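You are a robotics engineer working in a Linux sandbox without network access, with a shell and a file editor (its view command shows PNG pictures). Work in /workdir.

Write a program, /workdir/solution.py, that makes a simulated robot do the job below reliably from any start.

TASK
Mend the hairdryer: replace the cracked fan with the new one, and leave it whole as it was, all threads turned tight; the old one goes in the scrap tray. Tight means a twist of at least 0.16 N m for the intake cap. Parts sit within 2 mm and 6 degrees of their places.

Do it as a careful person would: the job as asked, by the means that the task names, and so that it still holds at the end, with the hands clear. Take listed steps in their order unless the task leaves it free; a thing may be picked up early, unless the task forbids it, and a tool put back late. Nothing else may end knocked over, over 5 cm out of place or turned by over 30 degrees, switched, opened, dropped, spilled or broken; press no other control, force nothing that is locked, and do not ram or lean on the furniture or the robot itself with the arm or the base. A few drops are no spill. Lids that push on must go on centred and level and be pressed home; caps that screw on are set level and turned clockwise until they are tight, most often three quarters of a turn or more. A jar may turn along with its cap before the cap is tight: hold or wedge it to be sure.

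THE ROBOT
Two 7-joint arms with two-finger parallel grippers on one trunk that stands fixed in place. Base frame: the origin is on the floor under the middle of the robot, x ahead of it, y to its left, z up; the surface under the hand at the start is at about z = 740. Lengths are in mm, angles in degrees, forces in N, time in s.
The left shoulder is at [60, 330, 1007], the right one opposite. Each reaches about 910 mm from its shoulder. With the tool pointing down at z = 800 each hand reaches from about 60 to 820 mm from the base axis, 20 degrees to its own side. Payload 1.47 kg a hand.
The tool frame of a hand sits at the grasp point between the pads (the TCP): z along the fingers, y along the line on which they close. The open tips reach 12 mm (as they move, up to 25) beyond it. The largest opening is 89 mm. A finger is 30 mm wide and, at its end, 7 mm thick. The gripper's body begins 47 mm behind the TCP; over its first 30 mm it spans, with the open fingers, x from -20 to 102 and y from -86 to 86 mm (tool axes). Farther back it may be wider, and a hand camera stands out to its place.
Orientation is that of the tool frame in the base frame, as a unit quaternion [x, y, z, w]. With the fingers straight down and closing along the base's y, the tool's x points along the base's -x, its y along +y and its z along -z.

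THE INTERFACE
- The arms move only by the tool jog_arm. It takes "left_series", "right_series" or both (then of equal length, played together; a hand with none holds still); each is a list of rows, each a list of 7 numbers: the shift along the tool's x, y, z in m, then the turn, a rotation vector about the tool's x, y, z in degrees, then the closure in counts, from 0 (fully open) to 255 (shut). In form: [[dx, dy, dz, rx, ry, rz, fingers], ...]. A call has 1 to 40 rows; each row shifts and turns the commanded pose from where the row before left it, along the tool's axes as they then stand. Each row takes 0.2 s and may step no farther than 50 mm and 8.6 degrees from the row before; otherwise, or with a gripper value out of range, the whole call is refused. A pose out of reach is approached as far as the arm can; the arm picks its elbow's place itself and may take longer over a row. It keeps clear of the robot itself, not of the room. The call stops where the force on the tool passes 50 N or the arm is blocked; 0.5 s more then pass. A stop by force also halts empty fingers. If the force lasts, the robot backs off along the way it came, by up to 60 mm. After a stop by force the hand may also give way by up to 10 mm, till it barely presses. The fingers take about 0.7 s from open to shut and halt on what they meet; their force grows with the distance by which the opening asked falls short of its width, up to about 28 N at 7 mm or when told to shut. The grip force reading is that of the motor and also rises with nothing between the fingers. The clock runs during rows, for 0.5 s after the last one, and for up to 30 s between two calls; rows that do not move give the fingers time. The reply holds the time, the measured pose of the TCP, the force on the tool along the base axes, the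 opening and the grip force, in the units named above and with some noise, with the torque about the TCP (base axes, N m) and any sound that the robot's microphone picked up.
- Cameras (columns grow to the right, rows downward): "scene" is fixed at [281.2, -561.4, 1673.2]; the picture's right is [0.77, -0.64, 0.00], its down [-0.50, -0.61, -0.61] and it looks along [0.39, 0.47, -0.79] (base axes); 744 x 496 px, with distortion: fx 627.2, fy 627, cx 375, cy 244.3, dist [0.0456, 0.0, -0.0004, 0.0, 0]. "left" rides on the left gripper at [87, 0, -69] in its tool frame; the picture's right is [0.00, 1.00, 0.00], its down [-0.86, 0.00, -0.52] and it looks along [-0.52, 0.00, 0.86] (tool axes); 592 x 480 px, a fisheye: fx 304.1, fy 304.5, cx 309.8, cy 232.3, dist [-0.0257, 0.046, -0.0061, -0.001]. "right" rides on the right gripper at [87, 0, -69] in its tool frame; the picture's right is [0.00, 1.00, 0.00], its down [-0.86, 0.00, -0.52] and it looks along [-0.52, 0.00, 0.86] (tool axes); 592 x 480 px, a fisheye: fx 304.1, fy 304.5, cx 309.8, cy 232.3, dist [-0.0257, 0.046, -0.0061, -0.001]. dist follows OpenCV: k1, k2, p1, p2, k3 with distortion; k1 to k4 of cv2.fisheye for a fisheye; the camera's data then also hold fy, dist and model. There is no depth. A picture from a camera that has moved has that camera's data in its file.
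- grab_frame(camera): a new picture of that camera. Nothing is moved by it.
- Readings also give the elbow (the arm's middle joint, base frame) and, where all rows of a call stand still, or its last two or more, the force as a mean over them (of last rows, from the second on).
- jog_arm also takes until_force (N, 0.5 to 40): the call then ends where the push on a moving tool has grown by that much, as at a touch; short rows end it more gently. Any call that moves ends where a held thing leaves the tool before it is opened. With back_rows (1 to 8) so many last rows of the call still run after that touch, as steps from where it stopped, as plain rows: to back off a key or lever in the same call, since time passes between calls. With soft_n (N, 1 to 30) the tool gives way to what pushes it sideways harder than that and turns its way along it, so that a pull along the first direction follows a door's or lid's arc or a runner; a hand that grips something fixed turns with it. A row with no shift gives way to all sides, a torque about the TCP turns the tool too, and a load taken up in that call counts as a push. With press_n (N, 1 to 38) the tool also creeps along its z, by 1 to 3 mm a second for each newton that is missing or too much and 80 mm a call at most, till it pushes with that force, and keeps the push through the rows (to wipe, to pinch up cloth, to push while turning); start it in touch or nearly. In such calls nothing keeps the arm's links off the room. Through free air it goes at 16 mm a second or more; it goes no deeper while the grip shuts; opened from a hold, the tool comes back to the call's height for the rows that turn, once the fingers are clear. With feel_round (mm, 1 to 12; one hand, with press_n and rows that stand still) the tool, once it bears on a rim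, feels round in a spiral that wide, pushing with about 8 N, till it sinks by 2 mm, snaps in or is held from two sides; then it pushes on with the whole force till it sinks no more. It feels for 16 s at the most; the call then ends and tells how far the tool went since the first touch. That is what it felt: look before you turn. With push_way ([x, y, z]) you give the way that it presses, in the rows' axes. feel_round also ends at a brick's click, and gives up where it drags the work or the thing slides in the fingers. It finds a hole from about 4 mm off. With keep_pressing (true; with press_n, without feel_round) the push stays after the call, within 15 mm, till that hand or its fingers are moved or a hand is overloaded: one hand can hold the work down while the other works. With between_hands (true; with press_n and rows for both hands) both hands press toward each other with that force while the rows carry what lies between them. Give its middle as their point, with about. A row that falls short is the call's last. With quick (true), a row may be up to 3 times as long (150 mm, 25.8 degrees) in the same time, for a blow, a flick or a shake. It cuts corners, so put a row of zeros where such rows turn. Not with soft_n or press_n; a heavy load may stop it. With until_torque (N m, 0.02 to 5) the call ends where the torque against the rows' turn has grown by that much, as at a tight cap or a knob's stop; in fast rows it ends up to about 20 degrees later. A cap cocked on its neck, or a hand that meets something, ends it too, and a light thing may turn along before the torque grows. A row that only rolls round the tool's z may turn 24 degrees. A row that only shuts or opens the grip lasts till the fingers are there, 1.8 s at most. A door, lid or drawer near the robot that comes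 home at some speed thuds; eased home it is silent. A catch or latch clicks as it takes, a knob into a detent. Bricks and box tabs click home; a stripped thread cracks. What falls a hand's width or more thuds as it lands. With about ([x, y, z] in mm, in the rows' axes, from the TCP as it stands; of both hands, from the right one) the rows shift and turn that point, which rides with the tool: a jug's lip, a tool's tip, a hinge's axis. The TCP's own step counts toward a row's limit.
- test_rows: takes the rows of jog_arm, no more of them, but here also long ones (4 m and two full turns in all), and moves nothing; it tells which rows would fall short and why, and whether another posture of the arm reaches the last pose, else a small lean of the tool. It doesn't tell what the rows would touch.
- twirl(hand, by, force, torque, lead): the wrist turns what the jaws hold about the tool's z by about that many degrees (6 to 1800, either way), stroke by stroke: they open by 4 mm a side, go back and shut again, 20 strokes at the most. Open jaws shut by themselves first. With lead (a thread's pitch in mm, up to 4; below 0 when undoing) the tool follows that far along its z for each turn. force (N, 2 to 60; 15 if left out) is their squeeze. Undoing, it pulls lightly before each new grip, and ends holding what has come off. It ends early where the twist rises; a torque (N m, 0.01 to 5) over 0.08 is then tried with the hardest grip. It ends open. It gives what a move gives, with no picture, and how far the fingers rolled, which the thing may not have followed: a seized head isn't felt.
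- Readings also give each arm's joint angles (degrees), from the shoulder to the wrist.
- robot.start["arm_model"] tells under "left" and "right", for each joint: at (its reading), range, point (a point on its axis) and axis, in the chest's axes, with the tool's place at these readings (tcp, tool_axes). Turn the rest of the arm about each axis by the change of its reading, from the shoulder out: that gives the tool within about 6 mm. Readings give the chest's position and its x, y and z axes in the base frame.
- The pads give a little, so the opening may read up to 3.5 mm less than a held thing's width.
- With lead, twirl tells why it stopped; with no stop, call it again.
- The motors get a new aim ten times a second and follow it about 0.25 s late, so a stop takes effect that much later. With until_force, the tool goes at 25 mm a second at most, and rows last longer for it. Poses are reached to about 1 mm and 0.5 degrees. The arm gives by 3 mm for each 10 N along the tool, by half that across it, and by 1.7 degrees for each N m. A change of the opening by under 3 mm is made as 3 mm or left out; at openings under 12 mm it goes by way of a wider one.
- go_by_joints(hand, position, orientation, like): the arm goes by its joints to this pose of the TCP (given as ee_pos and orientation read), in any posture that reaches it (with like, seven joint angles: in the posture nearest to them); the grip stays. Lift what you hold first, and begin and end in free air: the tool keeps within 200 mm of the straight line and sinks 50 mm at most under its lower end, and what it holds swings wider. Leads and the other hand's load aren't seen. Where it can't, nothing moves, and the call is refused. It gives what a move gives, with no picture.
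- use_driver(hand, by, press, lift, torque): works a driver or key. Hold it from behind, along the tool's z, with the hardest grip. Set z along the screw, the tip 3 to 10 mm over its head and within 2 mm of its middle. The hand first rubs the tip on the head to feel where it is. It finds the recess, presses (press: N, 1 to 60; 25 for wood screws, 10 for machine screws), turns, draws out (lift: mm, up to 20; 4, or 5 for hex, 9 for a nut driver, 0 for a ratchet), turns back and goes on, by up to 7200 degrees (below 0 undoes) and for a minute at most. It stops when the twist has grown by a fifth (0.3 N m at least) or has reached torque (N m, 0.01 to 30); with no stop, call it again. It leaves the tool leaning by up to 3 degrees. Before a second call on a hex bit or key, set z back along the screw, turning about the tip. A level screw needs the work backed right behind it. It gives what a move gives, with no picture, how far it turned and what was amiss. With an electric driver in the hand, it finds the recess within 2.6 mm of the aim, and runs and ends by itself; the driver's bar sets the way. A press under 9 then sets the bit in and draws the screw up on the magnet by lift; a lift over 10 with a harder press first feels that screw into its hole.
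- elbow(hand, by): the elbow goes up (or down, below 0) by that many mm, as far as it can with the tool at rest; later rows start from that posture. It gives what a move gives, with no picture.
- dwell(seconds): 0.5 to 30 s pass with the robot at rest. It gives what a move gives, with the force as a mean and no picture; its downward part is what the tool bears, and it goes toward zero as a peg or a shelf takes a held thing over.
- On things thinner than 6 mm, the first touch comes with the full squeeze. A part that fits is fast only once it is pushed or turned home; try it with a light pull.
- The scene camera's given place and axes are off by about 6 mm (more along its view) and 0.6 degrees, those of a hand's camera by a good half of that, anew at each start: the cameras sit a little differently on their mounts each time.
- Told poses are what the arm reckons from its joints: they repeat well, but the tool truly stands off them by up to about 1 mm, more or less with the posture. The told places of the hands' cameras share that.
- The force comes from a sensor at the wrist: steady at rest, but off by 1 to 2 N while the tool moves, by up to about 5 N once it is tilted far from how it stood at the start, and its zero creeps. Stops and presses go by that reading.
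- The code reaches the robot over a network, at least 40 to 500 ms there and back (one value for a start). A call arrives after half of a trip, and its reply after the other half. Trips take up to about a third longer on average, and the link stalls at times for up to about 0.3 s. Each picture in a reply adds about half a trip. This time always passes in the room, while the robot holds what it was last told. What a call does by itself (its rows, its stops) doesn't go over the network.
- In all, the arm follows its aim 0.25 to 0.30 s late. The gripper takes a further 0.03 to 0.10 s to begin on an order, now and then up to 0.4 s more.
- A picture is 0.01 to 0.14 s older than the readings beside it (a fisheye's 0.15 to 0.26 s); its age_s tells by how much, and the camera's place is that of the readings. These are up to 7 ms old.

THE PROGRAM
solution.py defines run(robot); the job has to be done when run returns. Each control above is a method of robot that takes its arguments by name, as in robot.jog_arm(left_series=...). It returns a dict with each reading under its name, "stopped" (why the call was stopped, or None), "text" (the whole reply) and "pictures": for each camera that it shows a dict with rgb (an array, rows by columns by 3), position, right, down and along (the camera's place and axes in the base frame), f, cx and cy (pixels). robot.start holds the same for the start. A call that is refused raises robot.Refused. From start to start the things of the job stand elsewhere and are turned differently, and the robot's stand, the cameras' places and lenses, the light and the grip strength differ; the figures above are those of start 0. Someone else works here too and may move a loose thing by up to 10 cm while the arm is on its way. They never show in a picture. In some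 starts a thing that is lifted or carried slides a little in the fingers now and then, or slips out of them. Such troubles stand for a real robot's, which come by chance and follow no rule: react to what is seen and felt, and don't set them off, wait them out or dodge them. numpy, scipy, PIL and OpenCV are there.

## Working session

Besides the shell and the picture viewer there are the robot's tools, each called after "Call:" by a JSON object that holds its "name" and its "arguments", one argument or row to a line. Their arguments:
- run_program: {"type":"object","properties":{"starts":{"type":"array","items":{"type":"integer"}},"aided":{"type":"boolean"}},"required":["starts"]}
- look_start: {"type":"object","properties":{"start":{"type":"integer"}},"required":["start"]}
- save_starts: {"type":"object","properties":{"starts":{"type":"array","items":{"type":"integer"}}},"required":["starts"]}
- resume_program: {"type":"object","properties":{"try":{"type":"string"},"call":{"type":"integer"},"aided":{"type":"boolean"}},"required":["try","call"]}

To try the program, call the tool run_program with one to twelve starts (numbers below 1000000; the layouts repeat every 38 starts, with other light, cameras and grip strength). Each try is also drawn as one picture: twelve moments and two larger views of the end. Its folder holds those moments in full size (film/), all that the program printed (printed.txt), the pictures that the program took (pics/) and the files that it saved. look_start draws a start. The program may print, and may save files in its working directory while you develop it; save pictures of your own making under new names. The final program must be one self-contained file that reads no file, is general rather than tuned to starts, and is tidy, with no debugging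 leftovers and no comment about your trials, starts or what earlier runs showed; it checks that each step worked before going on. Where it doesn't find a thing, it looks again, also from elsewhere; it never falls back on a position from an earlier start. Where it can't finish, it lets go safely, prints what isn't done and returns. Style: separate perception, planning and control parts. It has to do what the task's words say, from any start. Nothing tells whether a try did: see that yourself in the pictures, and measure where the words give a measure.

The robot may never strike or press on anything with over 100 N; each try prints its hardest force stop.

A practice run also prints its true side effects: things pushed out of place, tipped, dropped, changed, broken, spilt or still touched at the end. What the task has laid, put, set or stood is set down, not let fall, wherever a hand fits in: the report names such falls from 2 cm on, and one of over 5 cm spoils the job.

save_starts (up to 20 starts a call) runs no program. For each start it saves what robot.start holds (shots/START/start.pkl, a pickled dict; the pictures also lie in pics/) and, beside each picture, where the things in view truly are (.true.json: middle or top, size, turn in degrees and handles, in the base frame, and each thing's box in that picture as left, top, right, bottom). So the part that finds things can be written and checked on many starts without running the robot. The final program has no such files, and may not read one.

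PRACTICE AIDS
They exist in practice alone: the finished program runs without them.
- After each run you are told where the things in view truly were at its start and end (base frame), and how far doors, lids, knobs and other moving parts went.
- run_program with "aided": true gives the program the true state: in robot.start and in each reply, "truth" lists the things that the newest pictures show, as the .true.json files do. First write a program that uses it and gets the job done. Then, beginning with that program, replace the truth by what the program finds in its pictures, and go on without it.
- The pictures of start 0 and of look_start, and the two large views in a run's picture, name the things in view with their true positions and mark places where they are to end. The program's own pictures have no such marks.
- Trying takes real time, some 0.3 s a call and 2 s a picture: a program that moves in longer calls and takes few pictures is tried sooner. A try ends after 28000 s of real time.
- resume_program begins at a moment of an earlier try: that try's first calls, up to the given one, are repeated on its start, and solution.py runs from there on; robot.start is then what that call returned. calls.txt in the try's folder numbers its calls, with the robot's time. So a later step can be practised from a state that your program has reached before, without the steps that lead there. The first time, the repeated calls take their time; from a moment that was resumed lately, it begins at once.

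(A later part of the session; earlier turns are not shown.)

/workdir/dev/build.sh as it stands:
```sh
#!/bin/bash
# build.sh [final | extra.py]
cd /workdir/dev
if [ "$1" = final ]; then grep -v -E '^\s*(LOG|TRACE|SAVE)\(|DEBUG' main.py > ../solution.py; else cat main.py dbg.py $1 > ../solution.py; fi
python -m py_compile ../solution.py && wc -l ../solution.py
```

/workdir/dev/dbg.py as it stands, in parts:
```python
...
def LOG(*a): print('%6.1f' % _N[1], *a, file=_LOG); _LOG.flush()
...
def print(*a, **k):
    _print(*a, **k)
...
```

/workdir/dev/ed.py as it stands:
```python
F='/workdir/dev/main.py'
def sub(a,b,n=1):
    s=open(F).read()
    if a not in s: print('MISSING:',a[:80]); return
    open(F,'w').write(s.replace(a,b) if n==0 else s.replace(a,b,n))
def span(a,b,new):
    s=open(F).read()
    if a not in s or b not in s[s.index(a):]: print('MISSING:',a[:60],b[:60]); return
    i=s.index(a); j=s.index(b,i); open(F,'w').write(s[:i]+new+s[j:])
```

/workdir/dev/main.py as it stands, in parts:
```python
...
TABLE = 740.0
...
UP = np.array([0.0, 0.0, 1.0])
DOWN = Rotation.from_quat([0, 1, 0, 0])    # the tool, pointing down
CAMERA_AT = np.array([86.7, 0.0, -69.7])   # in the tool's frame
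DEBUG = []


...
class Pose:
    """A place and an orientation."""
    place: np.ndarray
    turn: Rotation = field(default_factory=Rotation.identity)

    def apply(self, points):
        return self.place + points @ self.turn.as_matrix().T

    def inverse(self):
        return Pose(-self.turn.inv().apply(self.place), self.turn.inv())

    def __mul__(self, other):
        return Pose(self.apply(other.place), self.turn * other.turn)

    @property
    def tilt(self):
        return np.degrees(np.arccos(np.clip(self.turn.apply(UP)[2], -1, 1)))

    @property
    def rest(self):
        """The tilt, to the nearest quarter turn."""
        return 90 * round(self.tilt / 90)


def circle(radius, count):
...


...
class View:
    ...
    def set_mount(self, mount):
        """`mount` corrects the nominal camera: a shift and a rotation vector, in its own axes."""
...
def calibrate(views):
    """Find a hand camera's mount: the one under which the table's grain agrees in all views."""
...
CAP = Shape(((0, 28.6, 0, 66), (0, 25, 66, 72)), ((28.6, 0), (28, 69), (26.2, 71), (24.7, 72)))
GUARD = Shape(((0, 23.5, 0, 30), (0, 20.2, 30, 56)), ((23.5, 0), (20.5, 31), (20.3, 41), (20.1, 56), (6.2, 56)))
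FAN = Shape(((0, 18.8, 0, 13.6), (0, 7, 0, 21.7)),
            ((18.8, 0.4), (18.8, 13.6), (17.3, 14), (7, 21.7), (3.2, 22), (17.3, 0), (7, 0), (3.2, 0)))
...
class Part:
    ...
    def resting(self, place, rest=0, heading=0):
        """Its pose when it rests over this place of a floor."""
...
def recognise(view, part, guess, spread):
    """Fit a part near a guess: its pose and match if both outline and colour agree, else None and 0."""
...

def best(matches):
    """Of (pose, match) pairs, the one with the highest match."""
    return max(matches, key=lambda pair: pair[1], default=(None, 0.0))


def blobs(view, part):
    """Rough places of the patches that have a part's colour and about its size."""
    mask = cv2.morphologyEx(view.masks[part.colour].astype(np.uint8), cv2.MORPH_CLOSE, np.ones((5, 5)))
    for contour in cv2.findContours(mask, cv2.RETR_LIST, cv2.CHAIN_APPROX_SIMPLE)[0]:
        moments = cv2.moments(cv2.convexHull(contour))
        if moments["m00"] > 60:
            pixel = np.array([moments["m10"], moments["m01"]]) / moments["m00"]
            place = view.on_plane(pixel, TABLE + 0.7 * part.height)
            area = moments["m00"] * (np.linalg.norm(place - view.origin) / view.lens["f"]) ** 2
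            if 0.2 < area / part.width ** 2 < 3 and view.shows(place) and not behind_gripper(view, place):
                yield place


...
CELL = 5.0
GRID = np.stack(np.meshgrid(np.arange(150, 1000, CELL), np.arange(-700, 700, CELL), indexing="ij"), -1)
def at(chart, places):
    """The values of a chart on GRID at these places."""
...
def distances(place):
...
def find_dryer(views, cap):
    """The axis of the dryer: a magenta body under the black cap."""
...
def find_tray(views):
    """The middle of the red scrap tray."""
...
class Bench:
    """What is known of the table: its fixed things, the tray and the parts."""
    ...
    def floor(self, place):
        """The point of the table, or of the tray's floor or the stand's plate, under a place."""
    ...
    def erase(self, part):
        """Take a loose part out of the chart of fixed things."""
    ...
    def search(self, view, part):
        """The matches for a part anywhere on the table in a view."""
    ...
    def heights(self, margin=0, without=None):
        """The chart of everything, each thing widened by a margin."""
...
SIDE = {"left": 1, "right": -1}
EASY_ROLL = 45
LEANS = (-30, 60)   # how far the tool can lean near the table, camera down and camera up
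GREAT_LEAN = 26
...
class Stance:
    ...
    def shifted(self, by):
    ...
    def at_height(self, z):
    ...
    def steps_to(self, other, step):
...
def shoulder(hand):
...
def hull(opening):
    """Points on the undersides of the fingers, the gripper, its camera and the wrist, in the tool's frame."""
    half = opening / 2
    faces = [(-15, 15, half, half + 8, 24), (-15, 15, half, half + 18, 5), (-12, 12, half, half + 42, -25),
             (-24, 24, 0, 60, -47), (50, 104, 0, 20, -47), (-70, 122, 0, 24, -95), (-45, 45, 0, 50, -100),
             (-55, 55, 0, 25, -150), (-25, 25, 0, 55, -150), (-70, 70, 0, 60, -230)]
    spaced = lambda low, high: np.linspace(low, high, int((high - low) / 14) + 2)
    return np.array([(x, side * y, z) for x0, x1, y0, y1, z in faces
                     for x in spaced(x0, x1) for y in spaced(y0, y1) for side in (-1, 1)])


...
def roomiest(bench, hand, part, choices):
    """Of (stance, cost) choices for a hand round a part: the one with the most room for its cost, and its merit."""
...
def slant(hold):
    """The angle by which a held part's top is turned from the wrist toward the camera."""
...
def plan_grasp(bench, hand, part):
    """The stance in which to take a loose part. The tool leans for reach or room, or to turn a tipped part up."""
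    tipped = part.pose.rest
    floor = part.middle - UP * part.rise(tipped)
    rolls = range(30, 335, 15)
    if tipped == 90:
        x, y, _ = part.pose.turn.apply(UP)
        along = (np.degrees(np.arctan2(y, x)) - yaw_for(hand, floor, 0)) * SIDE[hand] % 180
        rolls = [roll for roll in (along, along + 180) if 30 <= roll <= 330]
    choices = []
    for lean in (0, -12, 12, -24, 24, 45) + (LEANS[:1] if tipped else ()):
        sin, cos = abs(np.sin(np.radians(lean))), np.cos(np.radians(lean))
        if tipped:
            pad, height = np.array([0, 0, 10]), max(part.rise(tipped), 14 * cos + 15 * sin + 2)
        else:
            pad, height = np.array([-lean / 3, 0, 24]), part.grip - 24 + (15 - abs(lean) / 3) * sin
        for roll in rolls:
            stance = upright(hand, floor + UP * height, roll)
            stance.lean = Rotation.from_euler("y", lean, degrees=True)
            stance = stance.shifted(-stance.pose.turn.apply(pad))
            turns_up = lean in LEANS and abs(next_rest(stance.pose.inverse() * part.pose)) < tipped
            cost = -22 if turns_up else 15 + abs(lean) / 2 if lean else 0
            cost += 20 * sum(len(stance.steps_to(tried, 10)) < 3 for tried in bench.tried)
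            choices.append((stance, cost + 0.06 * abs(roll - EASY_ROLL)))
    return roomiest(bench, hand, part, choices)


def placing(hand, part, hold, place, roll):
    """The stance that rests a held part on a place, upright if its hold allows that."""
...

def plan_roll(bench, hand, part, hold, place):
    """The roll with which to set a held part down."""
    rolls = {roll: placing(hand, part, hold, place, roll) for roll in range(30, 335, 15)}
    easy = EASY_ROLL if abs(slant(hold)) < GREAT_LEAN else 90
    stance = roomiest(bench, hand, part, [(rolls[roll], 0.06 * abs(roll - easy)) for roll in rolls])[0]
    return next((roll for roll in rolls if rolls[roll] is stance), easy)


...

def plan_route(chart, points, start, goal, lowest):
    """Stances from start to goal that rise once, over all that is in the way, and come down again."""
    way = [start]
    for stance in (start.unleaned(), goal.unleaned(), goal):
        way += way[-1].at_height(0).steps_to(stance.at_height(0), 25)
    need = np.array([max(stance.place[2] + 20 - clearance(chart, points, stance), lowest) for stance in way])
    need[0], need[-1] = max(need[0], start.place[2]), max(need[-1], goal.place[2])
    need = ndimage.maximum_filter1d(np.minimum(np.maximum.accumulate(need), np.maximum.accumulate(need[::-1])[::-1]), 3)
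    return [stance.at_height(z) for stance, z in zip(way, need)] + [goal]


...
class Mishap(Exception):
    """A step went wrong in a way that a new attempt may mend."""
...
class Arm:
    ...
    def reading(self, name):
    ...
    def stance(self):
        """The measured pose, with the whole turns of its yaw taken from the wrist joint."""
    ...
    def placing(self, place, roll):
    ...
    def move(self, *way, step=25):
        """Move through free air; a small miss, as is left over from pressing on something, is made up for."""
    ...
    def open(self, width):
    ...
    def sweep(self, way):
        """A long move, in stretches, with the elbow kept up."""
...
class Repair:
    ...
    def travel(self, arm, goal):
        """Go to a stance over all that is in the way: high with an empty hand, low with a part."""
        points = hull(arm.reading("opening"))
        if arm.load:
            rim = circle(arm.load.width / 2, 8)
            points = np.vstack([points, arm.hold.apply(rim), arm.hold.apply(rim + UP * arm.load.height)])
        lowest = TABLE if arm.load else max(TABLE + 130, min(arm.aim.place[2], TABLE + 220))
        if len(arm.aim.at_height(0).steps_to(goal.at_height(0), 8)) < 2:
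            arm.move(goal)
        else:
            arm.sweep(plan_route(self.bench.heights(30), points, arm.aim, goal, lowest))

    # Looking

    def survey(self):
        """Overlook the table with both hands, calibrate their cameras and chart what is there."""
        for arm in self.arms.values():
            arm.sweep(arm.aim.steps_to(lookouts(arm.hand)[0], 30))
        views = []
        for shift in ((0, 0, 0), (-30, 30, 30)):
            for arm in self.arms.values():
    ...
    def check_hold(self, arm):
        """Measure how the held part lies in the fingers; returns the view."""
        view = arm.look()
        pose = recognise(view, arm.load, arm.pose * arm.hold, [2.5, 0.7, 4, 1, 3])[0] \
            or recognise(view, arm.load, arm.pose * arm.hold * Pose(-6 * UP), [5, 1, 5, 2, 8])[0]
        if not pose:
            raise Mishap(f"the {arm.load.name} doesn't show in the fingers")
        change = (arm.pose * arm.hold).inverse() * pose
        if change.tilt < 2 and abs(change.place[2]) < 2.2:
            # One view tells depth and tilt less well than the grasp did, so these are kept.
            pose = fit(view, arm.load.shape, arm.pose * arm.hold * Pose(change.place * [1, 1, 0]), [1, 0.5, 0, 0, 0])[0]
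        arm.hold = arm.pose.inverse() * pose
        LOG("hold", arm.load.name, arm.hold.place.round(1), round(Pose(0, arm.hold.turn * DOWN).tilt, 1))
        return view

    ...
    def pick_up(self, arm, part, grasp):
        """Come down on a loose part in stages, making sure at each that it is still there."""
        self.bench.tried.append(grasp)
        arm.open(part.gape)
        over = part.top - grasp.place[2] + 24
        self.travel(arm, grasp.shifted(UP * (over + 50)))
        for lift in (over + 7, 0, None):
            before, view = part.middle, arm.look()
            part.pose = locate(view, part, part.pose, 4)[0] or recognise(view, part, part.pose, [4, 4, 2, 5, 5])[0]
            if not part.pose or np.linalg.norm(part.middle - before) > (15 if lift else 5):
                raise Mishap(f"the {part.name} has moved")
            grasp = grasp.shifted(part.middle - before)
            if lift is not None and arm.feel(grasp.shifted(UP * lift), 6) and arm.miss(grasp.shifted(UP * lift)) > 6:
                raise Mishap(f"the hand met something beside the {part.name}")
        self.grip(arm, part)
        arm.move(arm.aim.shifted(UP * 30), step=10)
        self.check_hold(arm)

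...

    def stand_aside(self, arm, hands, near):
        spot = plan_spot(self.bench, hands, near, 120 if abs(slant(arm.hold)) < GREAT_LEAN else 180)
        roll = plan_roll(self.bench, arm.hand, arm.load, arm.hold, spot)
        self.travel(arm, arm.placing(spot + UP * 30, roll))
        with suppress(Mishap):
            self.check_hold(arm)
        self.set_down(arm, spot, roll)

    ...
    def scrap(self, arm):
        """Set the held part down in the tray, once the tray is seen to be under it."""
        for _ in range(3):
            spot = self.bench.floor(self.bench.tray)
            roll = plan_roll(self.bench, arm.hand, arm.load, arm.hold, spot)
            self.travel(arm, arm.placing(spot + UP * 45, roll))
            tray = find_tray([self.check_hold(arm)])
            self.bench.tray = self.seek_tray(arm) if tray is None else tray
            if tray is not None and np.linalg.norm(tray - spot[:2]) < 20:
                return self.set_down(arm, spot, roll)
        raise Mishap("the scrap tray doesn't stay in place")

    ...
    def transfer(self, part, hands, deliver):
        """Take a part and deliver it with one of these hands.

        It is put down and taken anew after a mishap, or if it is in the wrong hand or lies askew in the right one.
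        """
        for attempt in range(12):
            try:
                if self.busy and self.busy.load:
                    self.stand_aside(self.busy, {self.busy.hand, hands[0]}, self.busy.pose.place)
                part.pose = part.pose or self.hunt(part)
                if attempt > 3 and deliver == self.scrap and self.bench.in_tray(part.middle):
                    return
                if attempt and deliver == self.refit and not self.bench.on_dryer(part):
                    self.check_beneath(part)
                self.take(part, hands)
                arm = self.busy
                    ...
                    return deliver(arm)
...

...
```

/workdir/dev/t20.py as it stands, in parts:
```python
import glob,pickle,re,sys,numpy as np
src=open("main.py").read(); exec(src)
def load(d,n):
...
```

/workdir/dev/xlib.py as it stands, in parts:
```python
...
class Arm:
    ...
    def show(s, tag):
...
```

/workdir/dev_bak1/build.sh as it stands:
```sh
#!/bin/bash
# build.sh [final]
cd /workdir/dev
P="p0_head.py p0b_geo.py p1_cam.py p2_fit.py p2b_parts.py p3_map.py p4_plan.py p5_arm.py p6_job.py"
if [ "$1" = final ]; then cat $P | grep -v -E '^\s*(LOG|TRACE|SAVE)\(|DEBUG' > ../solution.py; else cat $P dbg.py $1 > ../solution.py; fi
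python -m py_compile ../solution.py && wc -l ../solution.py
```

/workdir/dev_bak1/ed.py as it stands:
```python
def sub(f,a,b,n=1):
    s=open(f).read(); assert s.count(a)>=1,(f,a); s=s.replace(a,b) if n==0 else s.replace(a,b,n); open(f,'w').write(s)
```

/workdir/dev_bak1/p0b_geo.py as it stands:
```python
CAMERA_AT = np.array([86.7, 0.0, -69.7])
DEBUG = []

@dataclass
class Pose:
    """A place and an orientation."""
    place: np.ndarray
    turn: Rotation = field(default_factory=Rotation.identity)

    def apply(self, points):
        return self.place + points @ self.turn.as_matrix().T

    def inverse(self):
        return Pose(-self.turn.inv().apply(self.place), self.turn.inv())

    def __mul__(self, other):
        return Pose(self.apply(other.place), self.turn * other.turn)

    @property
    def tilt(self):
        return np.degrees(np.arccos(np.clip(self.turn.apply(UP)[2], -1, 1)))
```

```bash
cd /workdir/dev && cp main.py old/main_before_slide.py && cat > /tmp/e.py <<'EOF'
import sys; sys.path.insert(0,'/workdir/dev')
from ed import *
sub('''    @property
    def height(self):
        return max(solid[3]''', '''    @property
    def overlap(self):
        """How much of its side lies between the fingers, and so how far it can slide while it is still held."""
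        return self.shape.solids[0][3] - (self.grip - FINGER_TIP)

    @property
    def height(self):
        return max(solid[3]''')
sub('''CAMERA_AT = np.array([86.7, 0.0, -69.7])   # in the tool's frame
''','''CAMERA_AT = np.array([86.7, 0.0, -69.7])   # in the tool's frame
FINGER_TIP = 24                            # how far the tips reach beyond the TCP round a part
''')
sub("pad, height = np.array([-lean / 3, 0, 24]), part.grip - 24 + (15", "pad, height = np.array([-lean / 3, 0, FINGER_TIP]), part.grip - FINGER_TIP + (15")
sub("over = part.top - grasp.place[2] + 24", "over = part.top - grasp.place[2] + FINGER_TIP")
sub("faces = [(-15, 15, half, half + 8, 24), (-15, 15, half, half + 18, 5), (-12, 12, half, half + 42, -25),", "faces = [(-15, 15, half, half + 8, FINGER_TIP), (-15, 15, half, half + 18, 5), (-12, 12, half, half + 42, -25),")

sub('''def best(matches):''','''def best(matches):''')
sub('''def blobs(view, part):''','''def match_in_fingers(view, part, held):
    """The pose of a part that was held at a pose, and may have slid down from there; None if it doesn't show."""
    pose, match = recognise(view, part, held, [2.5, 0.7, 4, 1, 3])
    if match < 0.4:
        slid = [Pose(held.place - UP * slide, held.turn) for slide in np.arange(6, part.overlap + 2, 8)]
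        pose = best([(pose, 1.1 * match)] + [recognise(view, part, guess, [5, 1, 5, 2, 8]) for guess in slid])[0]
    return pose


def blobs(view, part):''')
span('''        pose = recognise(view, arm.load, arm.pose * arm.hold, [2.5''','''        if not pose:
            raise Mishap(f"the {arm.load.name} doesn't show in''','''        pose = match_in_fingers(view, arm.load, arm.pose * arm.hold)
''')
EOF
python /tmp/e.py; cat > t32.py <<'EOF'
from t20 import *
import time
PARTS={p.name:p for p in [Part("intake cap", CAP, "dark", 55, 865, 930),Part("fan guard", GUARD, "blue", 26, 874,901),Part("cracked fan", FAN, "dark", 26,879,899),Part("new fan", FAN, "orange", 26,879,899)]}
def holds(d):
    L=open(d+'/log.txt').read()
    return [(int(m[1]),m[2],np.array(m[3].split(),float),float(m[4])) for m in re.finditer(r'pic (\d+) .*\n.* hold (intake cap|fan guard|new fan|cracked fan) \[(.*?)\] (\S+)',L)]
if __name__=='__main__':
    R={k:[] for k in PARTS}
    for d in sorted(glob.glob('/workdir/runs/037_*')+glob.glob('/workdir/runs/034_*')):
        for n,name,p,t in holds(d):
            if t>5: continue
            V,v=load(d,n); R[name].append(recognise(V,PARTS[name],V.tool*Pose(p,DOWN),[2.5,.7,4,1,3])[1])
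    for k in R: print(k,len(R[k]),np.percentile(R[k],[0,2,10,50,90]).round(2))
    for d,ns in (('043_start155',(11,12,13,14)),):
        for n in ns:
            V,v=load('/workdir/runs/'+d,n); part=PARTS[v['name']]; h=V.tool*Pose(np.array([0,0,55.]),DOWN)
            print(n,recognise(V,part,h,[2.5,.7,4,1,3])[1],[(lambda r:((V.tool.inverse()*r[0]).place.round(1).tolist(),round(r[0].tilt),round(r[1],2)) if r[0] else None)(recognise(V,part,Pose(h.place-UP*s,h.turn),[5,1,5,2,8])) for s in np.arange(6,part.overlap+2,8)])
EOF
time python t32.py
```

```text
intake cap 140 [0.47 0.48 0.49 0.52 0.55]
fan guard 140 [0.4  0.45 0.47 0.5  0.53]
cracked fan 72 [0.4  0.42 0.43 0.46 0.48]
new fan 96 [0.42 0.45 0.47 0.49 0.52]
11 0.0 [None, ([4.9, 0.5, 85.1], 0, 0.53), ([4.9, 0.5, 85.1], 0, 0.53), ([4.9, 0.5, 85.1], 0, 0.53)]
12 0.0 [([5.4, 0.9, 81.9], 0, 0.5), ([5.4, 0.9, 81.9], 0, 0.5), ([5.4, 0.9, 81.9], 0, 0.5), ([5.4, 0.9, 81.9], 0, 0.5)]
13 0.0 [None, ([5.4, 0.6, 81.9], 0, 0.51), ([5.4, 0.6, 81.9], 0, 0.51), ([5.4, 0.6, 81.9], 0, 0.51)]
14 0.0 [([5.5, 0.6, 81.9], 0, 0.52), ([5.5, 0.6, 81.9], 0, 0.52), ([5.5, 0.6, 81.9], 0, 0.52), ([5.5, 0.6, 81.9], 0, 0.52)]
real	1m20.136s
user	1m19.307s
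sys	0m0.288s
```

```bash
cd /workdir/dev && sed -i 's/    if match < 0.4:/    if match < 0.38:/' main.py && cat > t33.py <<'EOF'
from t32 import *
rng=np.random.default_rng(1); out=[]
for d in sorted(glob.glob('/workdir/runs/037_*')):
    H=holds(d)
    for i in rng.choice(len(H),14,replace=False):
        n,name,p,t=H[i]
        if t>5: continue
        V,v=load(d,n); part=PARTS[name]; s=rng.uniform(3,part.overlap); dx=rng.normal(0,2)
        true=V.tool*Pose(p,DOWN); g=V.tool*Pose(p+[dx,0,-s],DOWN)
        m=recognise(V,part,g,[2.5,.7,4,1,3])[1]
        f=match_in_fingers(V,part,g)
        e=(f.place-true.place) if f else np.full(3,99)
        out.append((name,s,m,np.linalg.norm(e[:2]),e[2],f.tilt if f else 99))
for k in PARTS:
    A=np.array([o[1:] for o in out if o[0]==k]); print(k,len(A),'xy',np.percentile(A[:,2],[50,90,100]).round(1),'z',np.percentile(abs(A[:,3]),[50,90,100]).round(1),'tilt',np.percentile(A[:,4],[50,90,100]).round(1))
    print(A[(abs(A[:,3])>3)|(A[:,2]>3)].round(2))
EOF
time python t33.py
```

```text
intake cap 54 xy [0.4 1.1 3.3] z [0.3 1.  1.6] tilt [0.3 0.6 2. ]
[[27.6   0.39  3.28 -1.33  1.98]]
fan guard 54 xy [0.3 0.6 1. ] z [0.2 0.4 0.9] tilt [0.3 0.6 0.8]
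[]
cracked fan 28 xy [0.3 0.7 1.7] z [0.2 0.8 1.6] tilt [0.7 0.9 1. ]
[]
new fan 30 xy [0.2 0.5 0.6] z [0.2 0.6 0.7] tilt [0.7 1.1 1.5]
[]
real	0m49.787s
user	0m49.866s
sys	0m0.092s
```

```bash
cd /workdir/runs; for d in 033_start17 033_start31 024_start5 035_start9; do echo == $d; grep -E -A12 "hold intake cap \[.* (8[0-9]|9[0-9])\.?[0-9]* *\]" $d/log.txt | grep -v pic | cut -c1-170 | head -14; done
```

```text
== 033_start17
 154.1 hold intake cap [ 0.1  0.5 84.7] 4.6
 158.8     l jog {'until_force': 3} [519.2 234.9 829.2] o 56.4 F [-0.1, 0.6, 0.2] Mz 0.02 stopped in row 9 (left hand): touch 
 158.8 set down intake cap [513.2 230.6 744.8] 0
 161.9 DONE unscrew the intake cap
 168.6 bearings fan guard [-0.2 -0.1  0.5]
 183.4 hold fan guard [-0.6  0.2 26.3] 0.1
 183.4 INJECT fan guard [591. 197. 875.]
 189.1     l jog {} [590.6 209.2 866.3] o 0.0 F [0.0, 0.8, -0.2] Mz -0.01 None thud
 189.1 PRINT Trying again: the fan guard slipped out of the fingers.
== 033_start31
 611.8 hold intake cap [-0.1  1.8 81.9] 2.4
 614.1 hold intake cap [-0.2  1.8 81.9] 2.4
 622.0     l jog {'until_force': 4} [652.6  99.5 953.3] o 56.0 F [1.7, -2.1, -0.1] Mz 0.01 stopped in row 27 (left hand): touch 
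 622.0 touch intake cap 0.4
 681.4     l other {'force': 30, 'by': 900, 'lead': 3, 'torque': 0.25} [654.3 100.2 948.1] o 70.1 F [-0.5, -0.4, -0.1] Mz 0.01 the twist at the wrist rose to the torque a
 687.2 twist 0.26
 688.5 twist 0.29
 689.8 twist 0.29
 691.1 twist 0.29
 692.4 twist 0.29
 693.7 twist 0.3
 695.0 twist 0.29
 696.2 twist 0.45
== 024_start5
 203.2 hold intake cap [ 0.5  0.7 89. ] 0.5
 208.2     l jog {'until_force': 3} [481.4 289.7 829.1] o 56.1 F [0.0, 0.3, -0.1] Mz 0.0 stopped in row 6 (left hand): touch 
 208.2 set down intake cap [479.7 289.7 740.1]
 212.4 DONE unscrew the intake cap
 220.6 bearings fan guard [ 0.   0.  -0.1]
 236.8 hold fan guard [ 0.4  0.7 26.9] 0.1
 244.7 hold fan guard [ 0.4  0.9 26.9] 0.1
 249.8     l jog {'until_force': 3} [621.3 344.6 766.7] o 46.8 F [0.1, 0.4, 0.2] Mz 0.01 stopped in row 7 (left hand): touch 
 249.8 set down fan guard [620.3 344.9 739.8]
== 035_start9
 149.7 hold intake cap [ 3.3 -0.  84.2] 3.1
 154.6     l jog {'until_force': 3} [516.1 305.  826.4] o 56.4 F [0.0, 0.3, 0.1] Mz 0.01 stopped in row 11 (left hand): touch 
 154.6 set down intake cap [509.9 300.1 742.5] 0
 157.5 DONE unscrew the intake cap
 164.6 bearings fan guard [ 0.  0. -0.]
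 178.9 hold fan guard [-0.1  0.1 26.3] 0.1
 185.9 hold fan guard [-0.2  0.2 26.3] 0.1
 190.8     l jog {'until_force': 3} [640.3 379.9 766.2] o 46.8 F [0.0, 0.5, 0.2] Mz -0.02 stopped in row 13 (left hand): touch 
 190.8 set down fan guard [640.3 380.2 739.9] 0
```

```bash
cd /workdir/dev && cat > /tmp/e.py <<'EOF'
import sys; sys.path.insert(0,'/workdir/dev')
from ed import *
span('''def plan_roll(bench, hand, part, hold, place):''','''def plan_route(''','''def plan_set_down(bench, hand, part, hold, places):
    """The place, of these, and the roll that give a hand room to set its part down; earlier places are preferred."""
    easy = EASY_ROLL if abs(slant(hold)) < GREAT_LEAN else 90
    ways = [(placing(hand, part, hold, place, roll), 4 * rank + 0.06 * abs(roll - easy), place, roll)
            for rank, place in enumerate(places) for roll in ROLLS]
    chosen = roomiest(bench, hand, part, [way[:2] for way in ways])[0]
    return next((way[2:] for way in ways if way[0] is chosen), None)


def free_spots(bench, hands, near, wanted):
    """Places on the bare table that these hands reach; first those near a place, with the room wanted round them."""
    room = ndimage.distance_transform_edt(bench.heights() <= TABLE) * CELL
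    merit = np.where(room > 45, np.minimum(room, wanted) - 0.15 * distances(near), -np.inf)
    for hand in hands:
        reach, outward = distances(shoulder(hand)), GRID[..., 1] * SIDE[hand]
        merit[(reach < 420) | (reach > 665) | (outward < -130) | (outward > 420)] = -np.inf
    spots = []
    while len(spots) < 12 and np.isfinite(merit.max()):
        spots.append(np.r_[GRID.reshape(-1, 2)[merit.argmax()], TABLE])
        merit[distances(spots[-1]) < 50] = -np.inf
    return spots


''')
sub('''EASY_ROLL = 45
''','''ROLLS = range(30, 335, 15)
EASY_ROLL = 45
''')
sub("    rolls = range(30, 335, 15)\n","    rolls = ROLLS\n")
span('''    def stand_aside(self, arm, hands, near):''','''        with suppress(Mishap):
            self.check_hold(arm)
        self.set_down''','''    def carry_over(self, arm, places, height):
        """Carry the held part to this height over one of these places; returns that place and the wrist's roll."""
        plan = plan_set_down(self.bench, arm.hand, arm.load, arm.hold, places)
        if not plan:
            raise Mishap(f"the hand has no room to set the {arm.load.name} down")
        place, roll = plan
        LOG("spot", place, roll, [i for i, p in enumerate(places) if p is place])
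        self.travel(arm, arm.placing(place + UP * height, roll))
        return plan

    def stand_aside(self, arm, hands, near):
        spots = free_spots(self.bench, hands, near, 120 if abs(slant(arm.hold)) < GREAT_LEAN else 180)
        spot, roll = self.carry_over(arm, spots, 20 + arm.load.overlap)
''')
sub('''            spot = self.bench.floor(self.bench.tray)
            roll = plan_roll(self.bench, arm.hand, arm.load, arm.hold, spot)
            self.travel(arm, arm.placing(spot + UP * 45, roll))
''','''            spot, roll = self.carry_over(arm, [self.bench.floor(self.bench.tray)], 45)
''')
span('''        points = hull(arm.reading("opening"))
        if arm.load:''','''    # Looking''','''        chart, points = self.bench.heights(30), hull(arm.reading("opening"))
        lowest = TABLE if arm.load else max(TABLE + 130, min(arm.aim.place[2], TABLE + 220))
        if arm.load:
            rim = circle(arm.load.width / 2, 8)
            points = np.vstack([points, arm.hold.apply(rim), arm.hold.apply(rim + UP * arm.load.height)])
            chart += max(0, arm.load.overlap - 15)   # room for it to slide in the fingers
        if len(arm.aim.at_height(0).steps_to(goal.at_height(0), 8)) < 2:
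            arm.move(goal)
        else:
            arm.sweep(plan_route(chart, points, arm.aim, goal, lowest))

''')
sub('''                    self.stand_aside(self.busy, {self.busy.hand, hands[0]}, self.busy.pose.place)
''','''                    self.stand_aside(self.busy, {self.busy.hand, hands[0]}, self.busy.pose.place)
                    if deliver == self.park:
                        return
''')
EOF
python /tmp/e.py; grep -n "plan_roll\|plan_spot" main.py; sed -n '/def set_down/,/def scrap_old_fan/p' main.py; cat t26.py | head -40
```

```text
    def set_down(self, arm, place, roll):
        """Rest the held part on a floor, by touch, and let go."""
        part, goal = arm.load, arm.placing(place, roll)
        arm.move(goal.at_height(max(goal.place[2] + 25, arm.aim.place[2] - 30)), step=15)
        if not arm.feel(goal.shifted(-10 * UP), 3):
            raise Mishap(f"the {part.name} met no floor")
        LOG("set down", part.name, (arm.pose * arm.hold).place.round(1), (arm.pose * arm.hold).rest)
        if arm.pose.place[2] > goal.place[2] + 18:
            self.bench.fixed[distances(place) < part.width] = TABLE + 40
            raise Mishap(f"something is in the way under the {part.name}")
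        arm.open(part.width + 22)
        part.pose = goal.pose * arm.hold
        arm.move(arm.aim.at_height(part.top + 65), step=15)
        part.pose = locate(arm.look(), part, part.pose, 3)[0]
        if not part.pose:
            raise Mishap(f"the {part.name} doesn't show where it was put")

    def carry_over(self, arm, places, height):
        """Carry the held part to this height over one of these places; returns that place and the wrist's roll."""
        plan = plan_set_down(self.bench, arm.hand, arm.load, arm.hold, places)
        if not plan:
            raise Mishap(f"the hand has no room to set the {arm.load.name} down")
        place, roll = plan
        LOG("spot", place, roll, [i for i, p in enumerate(places) if p is place])
        self.travel(arm, arm.placing(place + UP * height, roll))
        return plan

    def stand_aside(self, arm, hands, near):
        spots = free_spots(self.bench, hands, near, 120 if abs(slant(arm.hold)) < GREAT_LEAN else 180)
        spot, roll = self.carry_over(arm, spots, 20 + arm.load.overlap)
        with suppress(Mishap):
            self.check_hold(arm)
        self.set_down(arm, spot, roll)

    def park(self, arm):
        self.stand_aside(arm, [arm.hand], self.bench.axis + [-80, 170 * SIDE[arm.hand]])

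    def scrap_old_fan(self):
from t25 import *
fan=PARTS['cracked fan']
ims=[]
d='/workdir/runs/035_start9'
L=open(d+'/log.txt').read().splitlines()
ns=[int(L[i-2].split()[2]) for i,l in enumerate(L) if ' inspect ' in l and ' pic ' in L[i-2]]
for n in ns[:1]+ns[2:3]:
    V,v=load(d,n); g=np.array([579,82,740.])
    R=[(h,)+fit(V,FAN,fan.resting(g,90,h),[0,7,7,10,0]) for h in range(0,360,30)]
    h,p,m=max(R,key=lambda r:r[2]); print(n,h,p.apply(UP*11).round(),round(m,2),np.round(feats(V,fan,p),2),[round(r[2],2) for r in R])
    c=V.project(g+UP*19); Rr=70; S=400/(2*Rr)
    M=np.array([[S,0,-(c[0]-Rr)*S],[0,S,-(c[1]-Rr)*S]])
    im=cv2.warpAffine(v['pic']['rgb'],M,(400,400),flags=cv2.INTER_CUBIC); im2=im.copy()
    for q in V.project(p.apply(outline(V,FAN,p)[0])): cv2.circle(im2,tuple(np.rint(M@np.r_[q,1]).astype(int)),1,(0,255,0),-1)
    ims+= [im,im2]
cv2.imwrite('/tmp/m.png',np.hstack(ims)[...,::-1])
```

```bash
cd /workdir/dev && cat > t34.py <<'EOF'
from t32 import *
import copy,os
LOG=lambda *a:None
def bench_of(d):
    L=open(d+'/log.txt').read(); ms={}
    for f in sorted(glob.glob(d+'/v*.pkl'))[8:]:
        v=pickle.load(open(f,'rb')); ms.setdefault(v['hand'],v['mount'])
        if len(ms)==2: break
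    if len(ms)<2: ms.setdefault('left',None); ms.setdefault('right',None)
    views=[]
    for n in range(1,9):
        V,v=load(d,n); views.append(V)
    for h,own in (('left',views[:4]),('right',views[4:])):
        m=ms[h] if ms[h] is not None else calibrate(own)
        for V in own: V.set_mount(m)
    P=copy.deepcopy(PARTS); cap,guard,old,new=P.values()
    axis,tray=find_dryer(views,cap),find_tray(views)
    B=Bench(views,axis,tray,list(P.values()))
    for p in (cap,guard,old): p.pose=Pose(np.r_[axis,p.seat])
    new.pose=best(m for V in views for m in B.search(V,new))[0]; new.pose.place[2]=TABLE; B.erase(new)
    return B
if __name__=='__main__':
    Bs={}
    for d in sorted(glob.glob('/workdir/runs/02[0-3]_*')+glob.glob('/workdir/runs/03[47]_*')):
        Bs[d]=bench_of(d)
    pickle.dump({d:(B.bare,B.fixed,B.axis,B.tray,B.parts[3].pose.place) for d,B in Bs.items()},open('benches.pkl','wb'))
    print(len(Bs))
EOF
time python t34.py
cat > t35.py <<'EOF'
from t32 import *
import copy
def mk(rec):
    B=Bench.__new__(Bench); B.bare,B.fixed,B.axis,B.tray,p=copy.deepcopy(rec); B.tried=[]
    B.parts=list(copy.deepcopy(PARTS).values())
    for q in B.parts[:3]: q.pose=Pose(np.r_[B.axis,q.seat])
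    B.parts[3].pose=Pose(p); return B
def hold(part,sl=0): return Pose(np.array([0,0,part.grip-part.height/2.]),DOWN*Rotation.from_euler('y',-sl,degrees=True))*Pose(-UP*part.height/2)
def room_of(B,hand,part,h,plan):
    return roomiest(B,hand,part,[(placing(hand,part,h,*plan),0)])[1]
if __name__=='__main__':
  for d,rec in pickle.load(open('benches.pkl','rb')).items():
    B=mk(rec); cap,guard,old,new=B.parts; out=[]
    f=min(SIDE,key=lambda hand: np.linalg.norm(B.axis-shoulder(hand)[:2])-8*SIDE[hand]); t=time.time()
    for part in (cap,guard):
        part.pose=None; S=free_spots(B,[f],B.axis+[-80,170*SIDE[f]],120); pl=plan_set_down(B,f,part,hold(part),S)
        out.append(f"{part.name[-3:]} #{[i for i,s in enumerate(S) if s is pl[0]][0]} r{pl[1]} m{room_of(B,f,part,hold(part),pl):.0f}"); part.pose=Pose(pl[0])
    t=time.time()-t; old.pose=None
    for sl in (0,24,45,60):
        pl=plan_set_down(B,'right',old,hold(old,sl),[B.floor(B.tray)]); out.append(f"T{sl}:"+(f"{room_of(B,'right',old,hold(old,sl),pl):.0f}" if pl else 'NONE'))
    new.pose=None
    for sl in (60,150):
        h=hold(new,sl); S=free_spots(B,{f},B.axis+[-130,30],180); pl=plan_set_down(B,f,new,h,S); out.append(f"L{sl}:"+(f"{room_of(B,f,new,h,pl):.0f}" if pl else 'NONE'))
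    print(d[-8:].split('t')[-1],f[0],*out,round(t,1))
EOF
time python t35.py > /tmp/o.txt; cut -d' ' -f2-14 /tmp/o.txt | sort | uniq -c | sort -rn | head -40; tail -1 /tmp/o.txt
```

```text
Traceback (most recent call last):
  File "/workdir/dev/t34.py", line 25, in <module>
    Bs[d]=bench_of(d)
          ~~~~~~~~^^^
  File "/workdir/dev/t34.py", line 20, in bench_of
    new.pose=best(m for V in views for m in B.search(V,new))[0]; new.pose.place[2]=TABLE; B.erase(new)
             ~~~~^^^^^^^^^^^^^^^^^^^^^^^^^^^^^^^^^^^^^^^^^^^
  File "<string>", line 366, in best
  File "/workdir/dev/t34.py", line 20, in <genexpr>
    new.pose=best(m for V in views for m in B.search(V,new))[0]; new.pose.place[2]=TABLE; B.erase(new)
                                            ~~~~~~~~^^^^^^^
  File "<string>", line 522, in search
  File "<string>", line 517, in identify
NameError: name 'LOG' is not defined

real	0m2.774s
user	0m2.708s
sys	0m0.197s
Traceback (most recent call last):
  File "/workdir/dev/t35.py", line 12, in <module>
    for d,rec in pickle.load(open('benches.pkl','rb')).items():
                             ~~~~^^^^^^^^^^^^^^^^^^^^
FileNotFoundError: [Errno 2] No such file or directory: 'benches.pkl'

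real	0m0.500s
user	0m0.641s
sys	0m0.057s
```

```bash
cd /workdir/dev && sed -i 's/^src=open("main.py").read(); exec(src)/LOG=lambda *a:None\nsrc=open("main.py").read(); exec(src)/' t20.py && time python t34.py && time python t35.py > /tmp/o.txt; cut -d' ' -f2-14 /tmp/o.txt | sort | uniq -c | sort -rn | head -40; tail -1 /tmp/o.txt
```

```text
72
     64 l cap #0 r45 m30 ard #0 r45 m30 T0:0 T24:-20 T45:-20 T60:-20
      8 r cap #0 r45 m30 ard #0 r45 m30 T0:0 T24:-20 T45:-20 T60:-20
133 l cap #0 r45 m30 ard #0 r45 m30 T0:0 T24:-20 T45:-20 T60:-20 L60:-20 L150:30 0.8
real	4m30.261s
user	4m21.591s
sys	0m6.682s

real	3m17.692s
user	3m7.360s
sys	0m10.057s
```

```bash
cd /workdir/dev && cat > /tmp/e.py <<'EOF'
import sys; sys.path.insert(0,'/workdir/dev')
from ed import *
span('''    ways = [(placing(hand, part, hold, place, roll), 4 * rank''','''    chosen = roomiest(''','''    lowest = placing(hand, part, hold, 0 * UP, 0).pose.apply(hull(part.gape))[:, 2].min()
    lift = UP * max(0, -lowest)   # leaning fingers may meet the floor before the part does
    ways = [(placing(hand, part, hold, place + lift, roll), 4 * rank + 0.06 * abs(roll - easy), place, roll)
            for rank, place in enumerate(places) for roll in ROLLS]
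''')
EOF
python /tmp/e.py; cat > t36.py <<'EOF'
from t35 import *
import collections
rng=np.random.default_rng(int(sys.argv[1])); recs=list(pickle.load(open('benches.pkl','rb')).values())
def held(part,stance):
    turn = DOWN * Rotation.from_euler("y", -slant(stance.pose.inverse() * part.pose), degrees=True)
    middle = Pose(stance.pose.inverse().apply(part.middle) * [1, 0, 1], turn)
    return middle * Pose(-UP * part.height / 2)
for it in range(int(sys.argv[2])):
    B=mk(recs[rng.integers(len(recs))]); cap,guard,old,new=B.parts
    f=min(SIDE,key=lambda hand: np.linalg.norm(B.axis-shoulder(hand)[:2])-8*SIDE[hand])
    part=B.parts[rng.choice([0,2,3])]
    for p in (cap,guard):
        p.pose=None; p.pose=Pose(free_spots(B,[f],B.axis+[-80,170*SIDE[f]],120)[0])
    if part is not old: old.pose=Pose(B.floor(B.tray))
    part.pose=None; H=B.heights(part.height/2+12 if part is cap else 22)
    while True:
        xy=B.axis+[-70,0]+rng.normal(0,[80,130])
        if at(H,xy)<=TABLE: break
    rest=rng.choice([0,90,180]); part.pose=part.resting(np.r_[xy,TABLE],rest,rng.uniform(0,360)); hands=['right'] if part is old else [f]
    out=[part.name[:3],(xy-B.axis).round().astype(int).tolist(),rest]
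    for k in range(6):
        plans={h:plan_grasp(B,h,part) for h in SIDE}; h=max(SIDE,key=lambda h:plans[h][1]+14*(h in hands))
        if not plans[h][0]: out.append('NOGRASP'); break
        B.tried.append(plans[h][0]); ho=held(part,plans[h][0]); part.pose=None; sl=slant(ho); out.append(f'{h[0]}{sl:.0f}')
        if h in hands and part is old:
            pl=plan_set_down(B,h,part,ho,[B.floor(B.tray)])
            if pl: out.append('tray'); break
            out.append('NOTRAY')
        elif h in hands and abs(sl)<8: out.append('fit'); break
        S=free_spots(B,{h,hands[0]},plans[h][0].place,120 if abs(sl)<26 else 180); pl=plan_set_down(B,h,part,ho,S)
        if not pl: out.append('NOROOM'); break
        st=placing(h,part,ho,*pl); lo=st.pose.apply(hull(part.gape))[:,2].min()-TABLE
        out.append(f"(#{[i for i,s in enumerate(S) if s is pl[0]][0]} lift{max(0,-lo):.0f} m{roomiest(B,h,part,[(st.shifted(UP*max(0,-lo)),0)])[1]:.0f})")
        part.pose=st.pose*ho
    else: out.append('LOOP')
    print(*out,flush=True)
EOF
(python t36.py 1 60 > /tmp/o1.txt & python t36.py 2 60 > /tmp/o2.txt; wait); cat /tmp/o1.txt /tmp/o2.txt > /tmp/o.txt; grep -E "NO|LOOP" /tmp/o.txt; echo; grep -o -E "lift[0-9]+ m-?[0-9]+" /tmp/o.txt | sort | uniq -c; grep -E " (90|180) " /tmp/o.txt | head -30
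```

```text
new [-202, 22] 90 NOGRASP
cra [-110, 114] 180 r150 NOTRAY (#0 lift1 m30) r60 tray
new [-19, 171] 90 NOGRASP
cra [2, -119] 90 NOGRASP
new [16, 94] 90 NOGRASP
cra [-1, -147] 90 NOGRASP
cra [-64, 196] 90 NOGRASP

     60 lift0 m30
      1 lift1 m10
     18 lift1 m30
     30 lift9 m30
cra [-174, 118] 180 l150 (#0 lift1 m30) l60 (#0 lift9 m30) r0 tray
int [-133, -33] 90 l60 (#0 lift0 m30) l0 fit
new [-202, 22] 90 NOGRASP
int [-76, -123] 90 l60 (#0 lift0 m30) l0 fit
cra [-23, 116] 180 l150 (#1 lift1 m30) r60 tray
cra [-110, 114] 180 r150 NOTRAY (#0 lift1 m30) r60 tray
new [-72, -162] 90 l-90 (#0 lift0 m30) l60 (#1 lift9 m30) l0 fit
new [-149, -144] 90 r60 (#0 lift9 m30) l0 fit
int [-135, 98] 180 l150 (#1 lift0 m30) l60 (#0 lift0 m30) l0 fit
cra [-189, -14] 180 r150 tray
int [-166, 115] 180 l150 (#1 lift0 m30) l90 (#0 lift0 m30) l-90 (#0 lift0 m30) l60 (#0 lift0 m30) l-0 fit
int [-184, 43] 90 l-102 (#0 lift0 m30) l60 (#0 lift0 m30) l0 fit
new [-267, 80] 180 l150 (#0 lift1 m30) l60 (#0 lift9 m30) l0 fit
new [-138, -42] 90 l60 (#2 lift9 m30) l0 fit
cra [-104, -30] 180 r150 tray
int [-154, -117] 180 l150 (#1 lift0 m30) l60 (#0 lift0 m30) l0 fit
int [-164, 21] 180 l150 (#0 lift0 m30) l60 (#0 lift0 m30) l0 fit
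new [-89, -82] 180 l150 (#0 lift1 m30) l60 (#1 lift9 m30) l0 fit
new [-17, 256] 180 l150 (#0 lift1 m30) l60 (#0 lift9 m30) l0 fit
new [-204, 108] 90 l60 (#2 lift9 m30) l0 fit
new [-19, 171] 90 NOGRASP
cra [28, 125] 180 l150 (#0 lift1 m10) r60 tray
new [-155, 48] 90 l60 (#0 lift9 m30) l0 fit
int [-115, -17] 90 r90 (#0 lift0 m30) r60 (#0 lift0 m30) r0 fit
int [-93, 98] 180 l150 (#0 lift0 m30) l60 (#0 lift0 m30) l0 fit
int [-123, -68] 180 l150 (#0 lift0 m30) l60 (#0 lift0 m30) l0 fit
int [-130, 47] 90 l60 (#1 lift0 m30) l-0 fit
new [-232, 55] 180 l150 (#2 lift1 m30) l60 (#0 lift9 m30) l0 fit
cra [-126, -146] 90 r60 tray
int [-88, -112] 180 l150 (#1 lift0 m30) l60 (#0 lift0 m30) l0 fit
```

```bash
cd /workdir/dev && ./build.sh inj.py
```

```text
1365 ../solution.py
```

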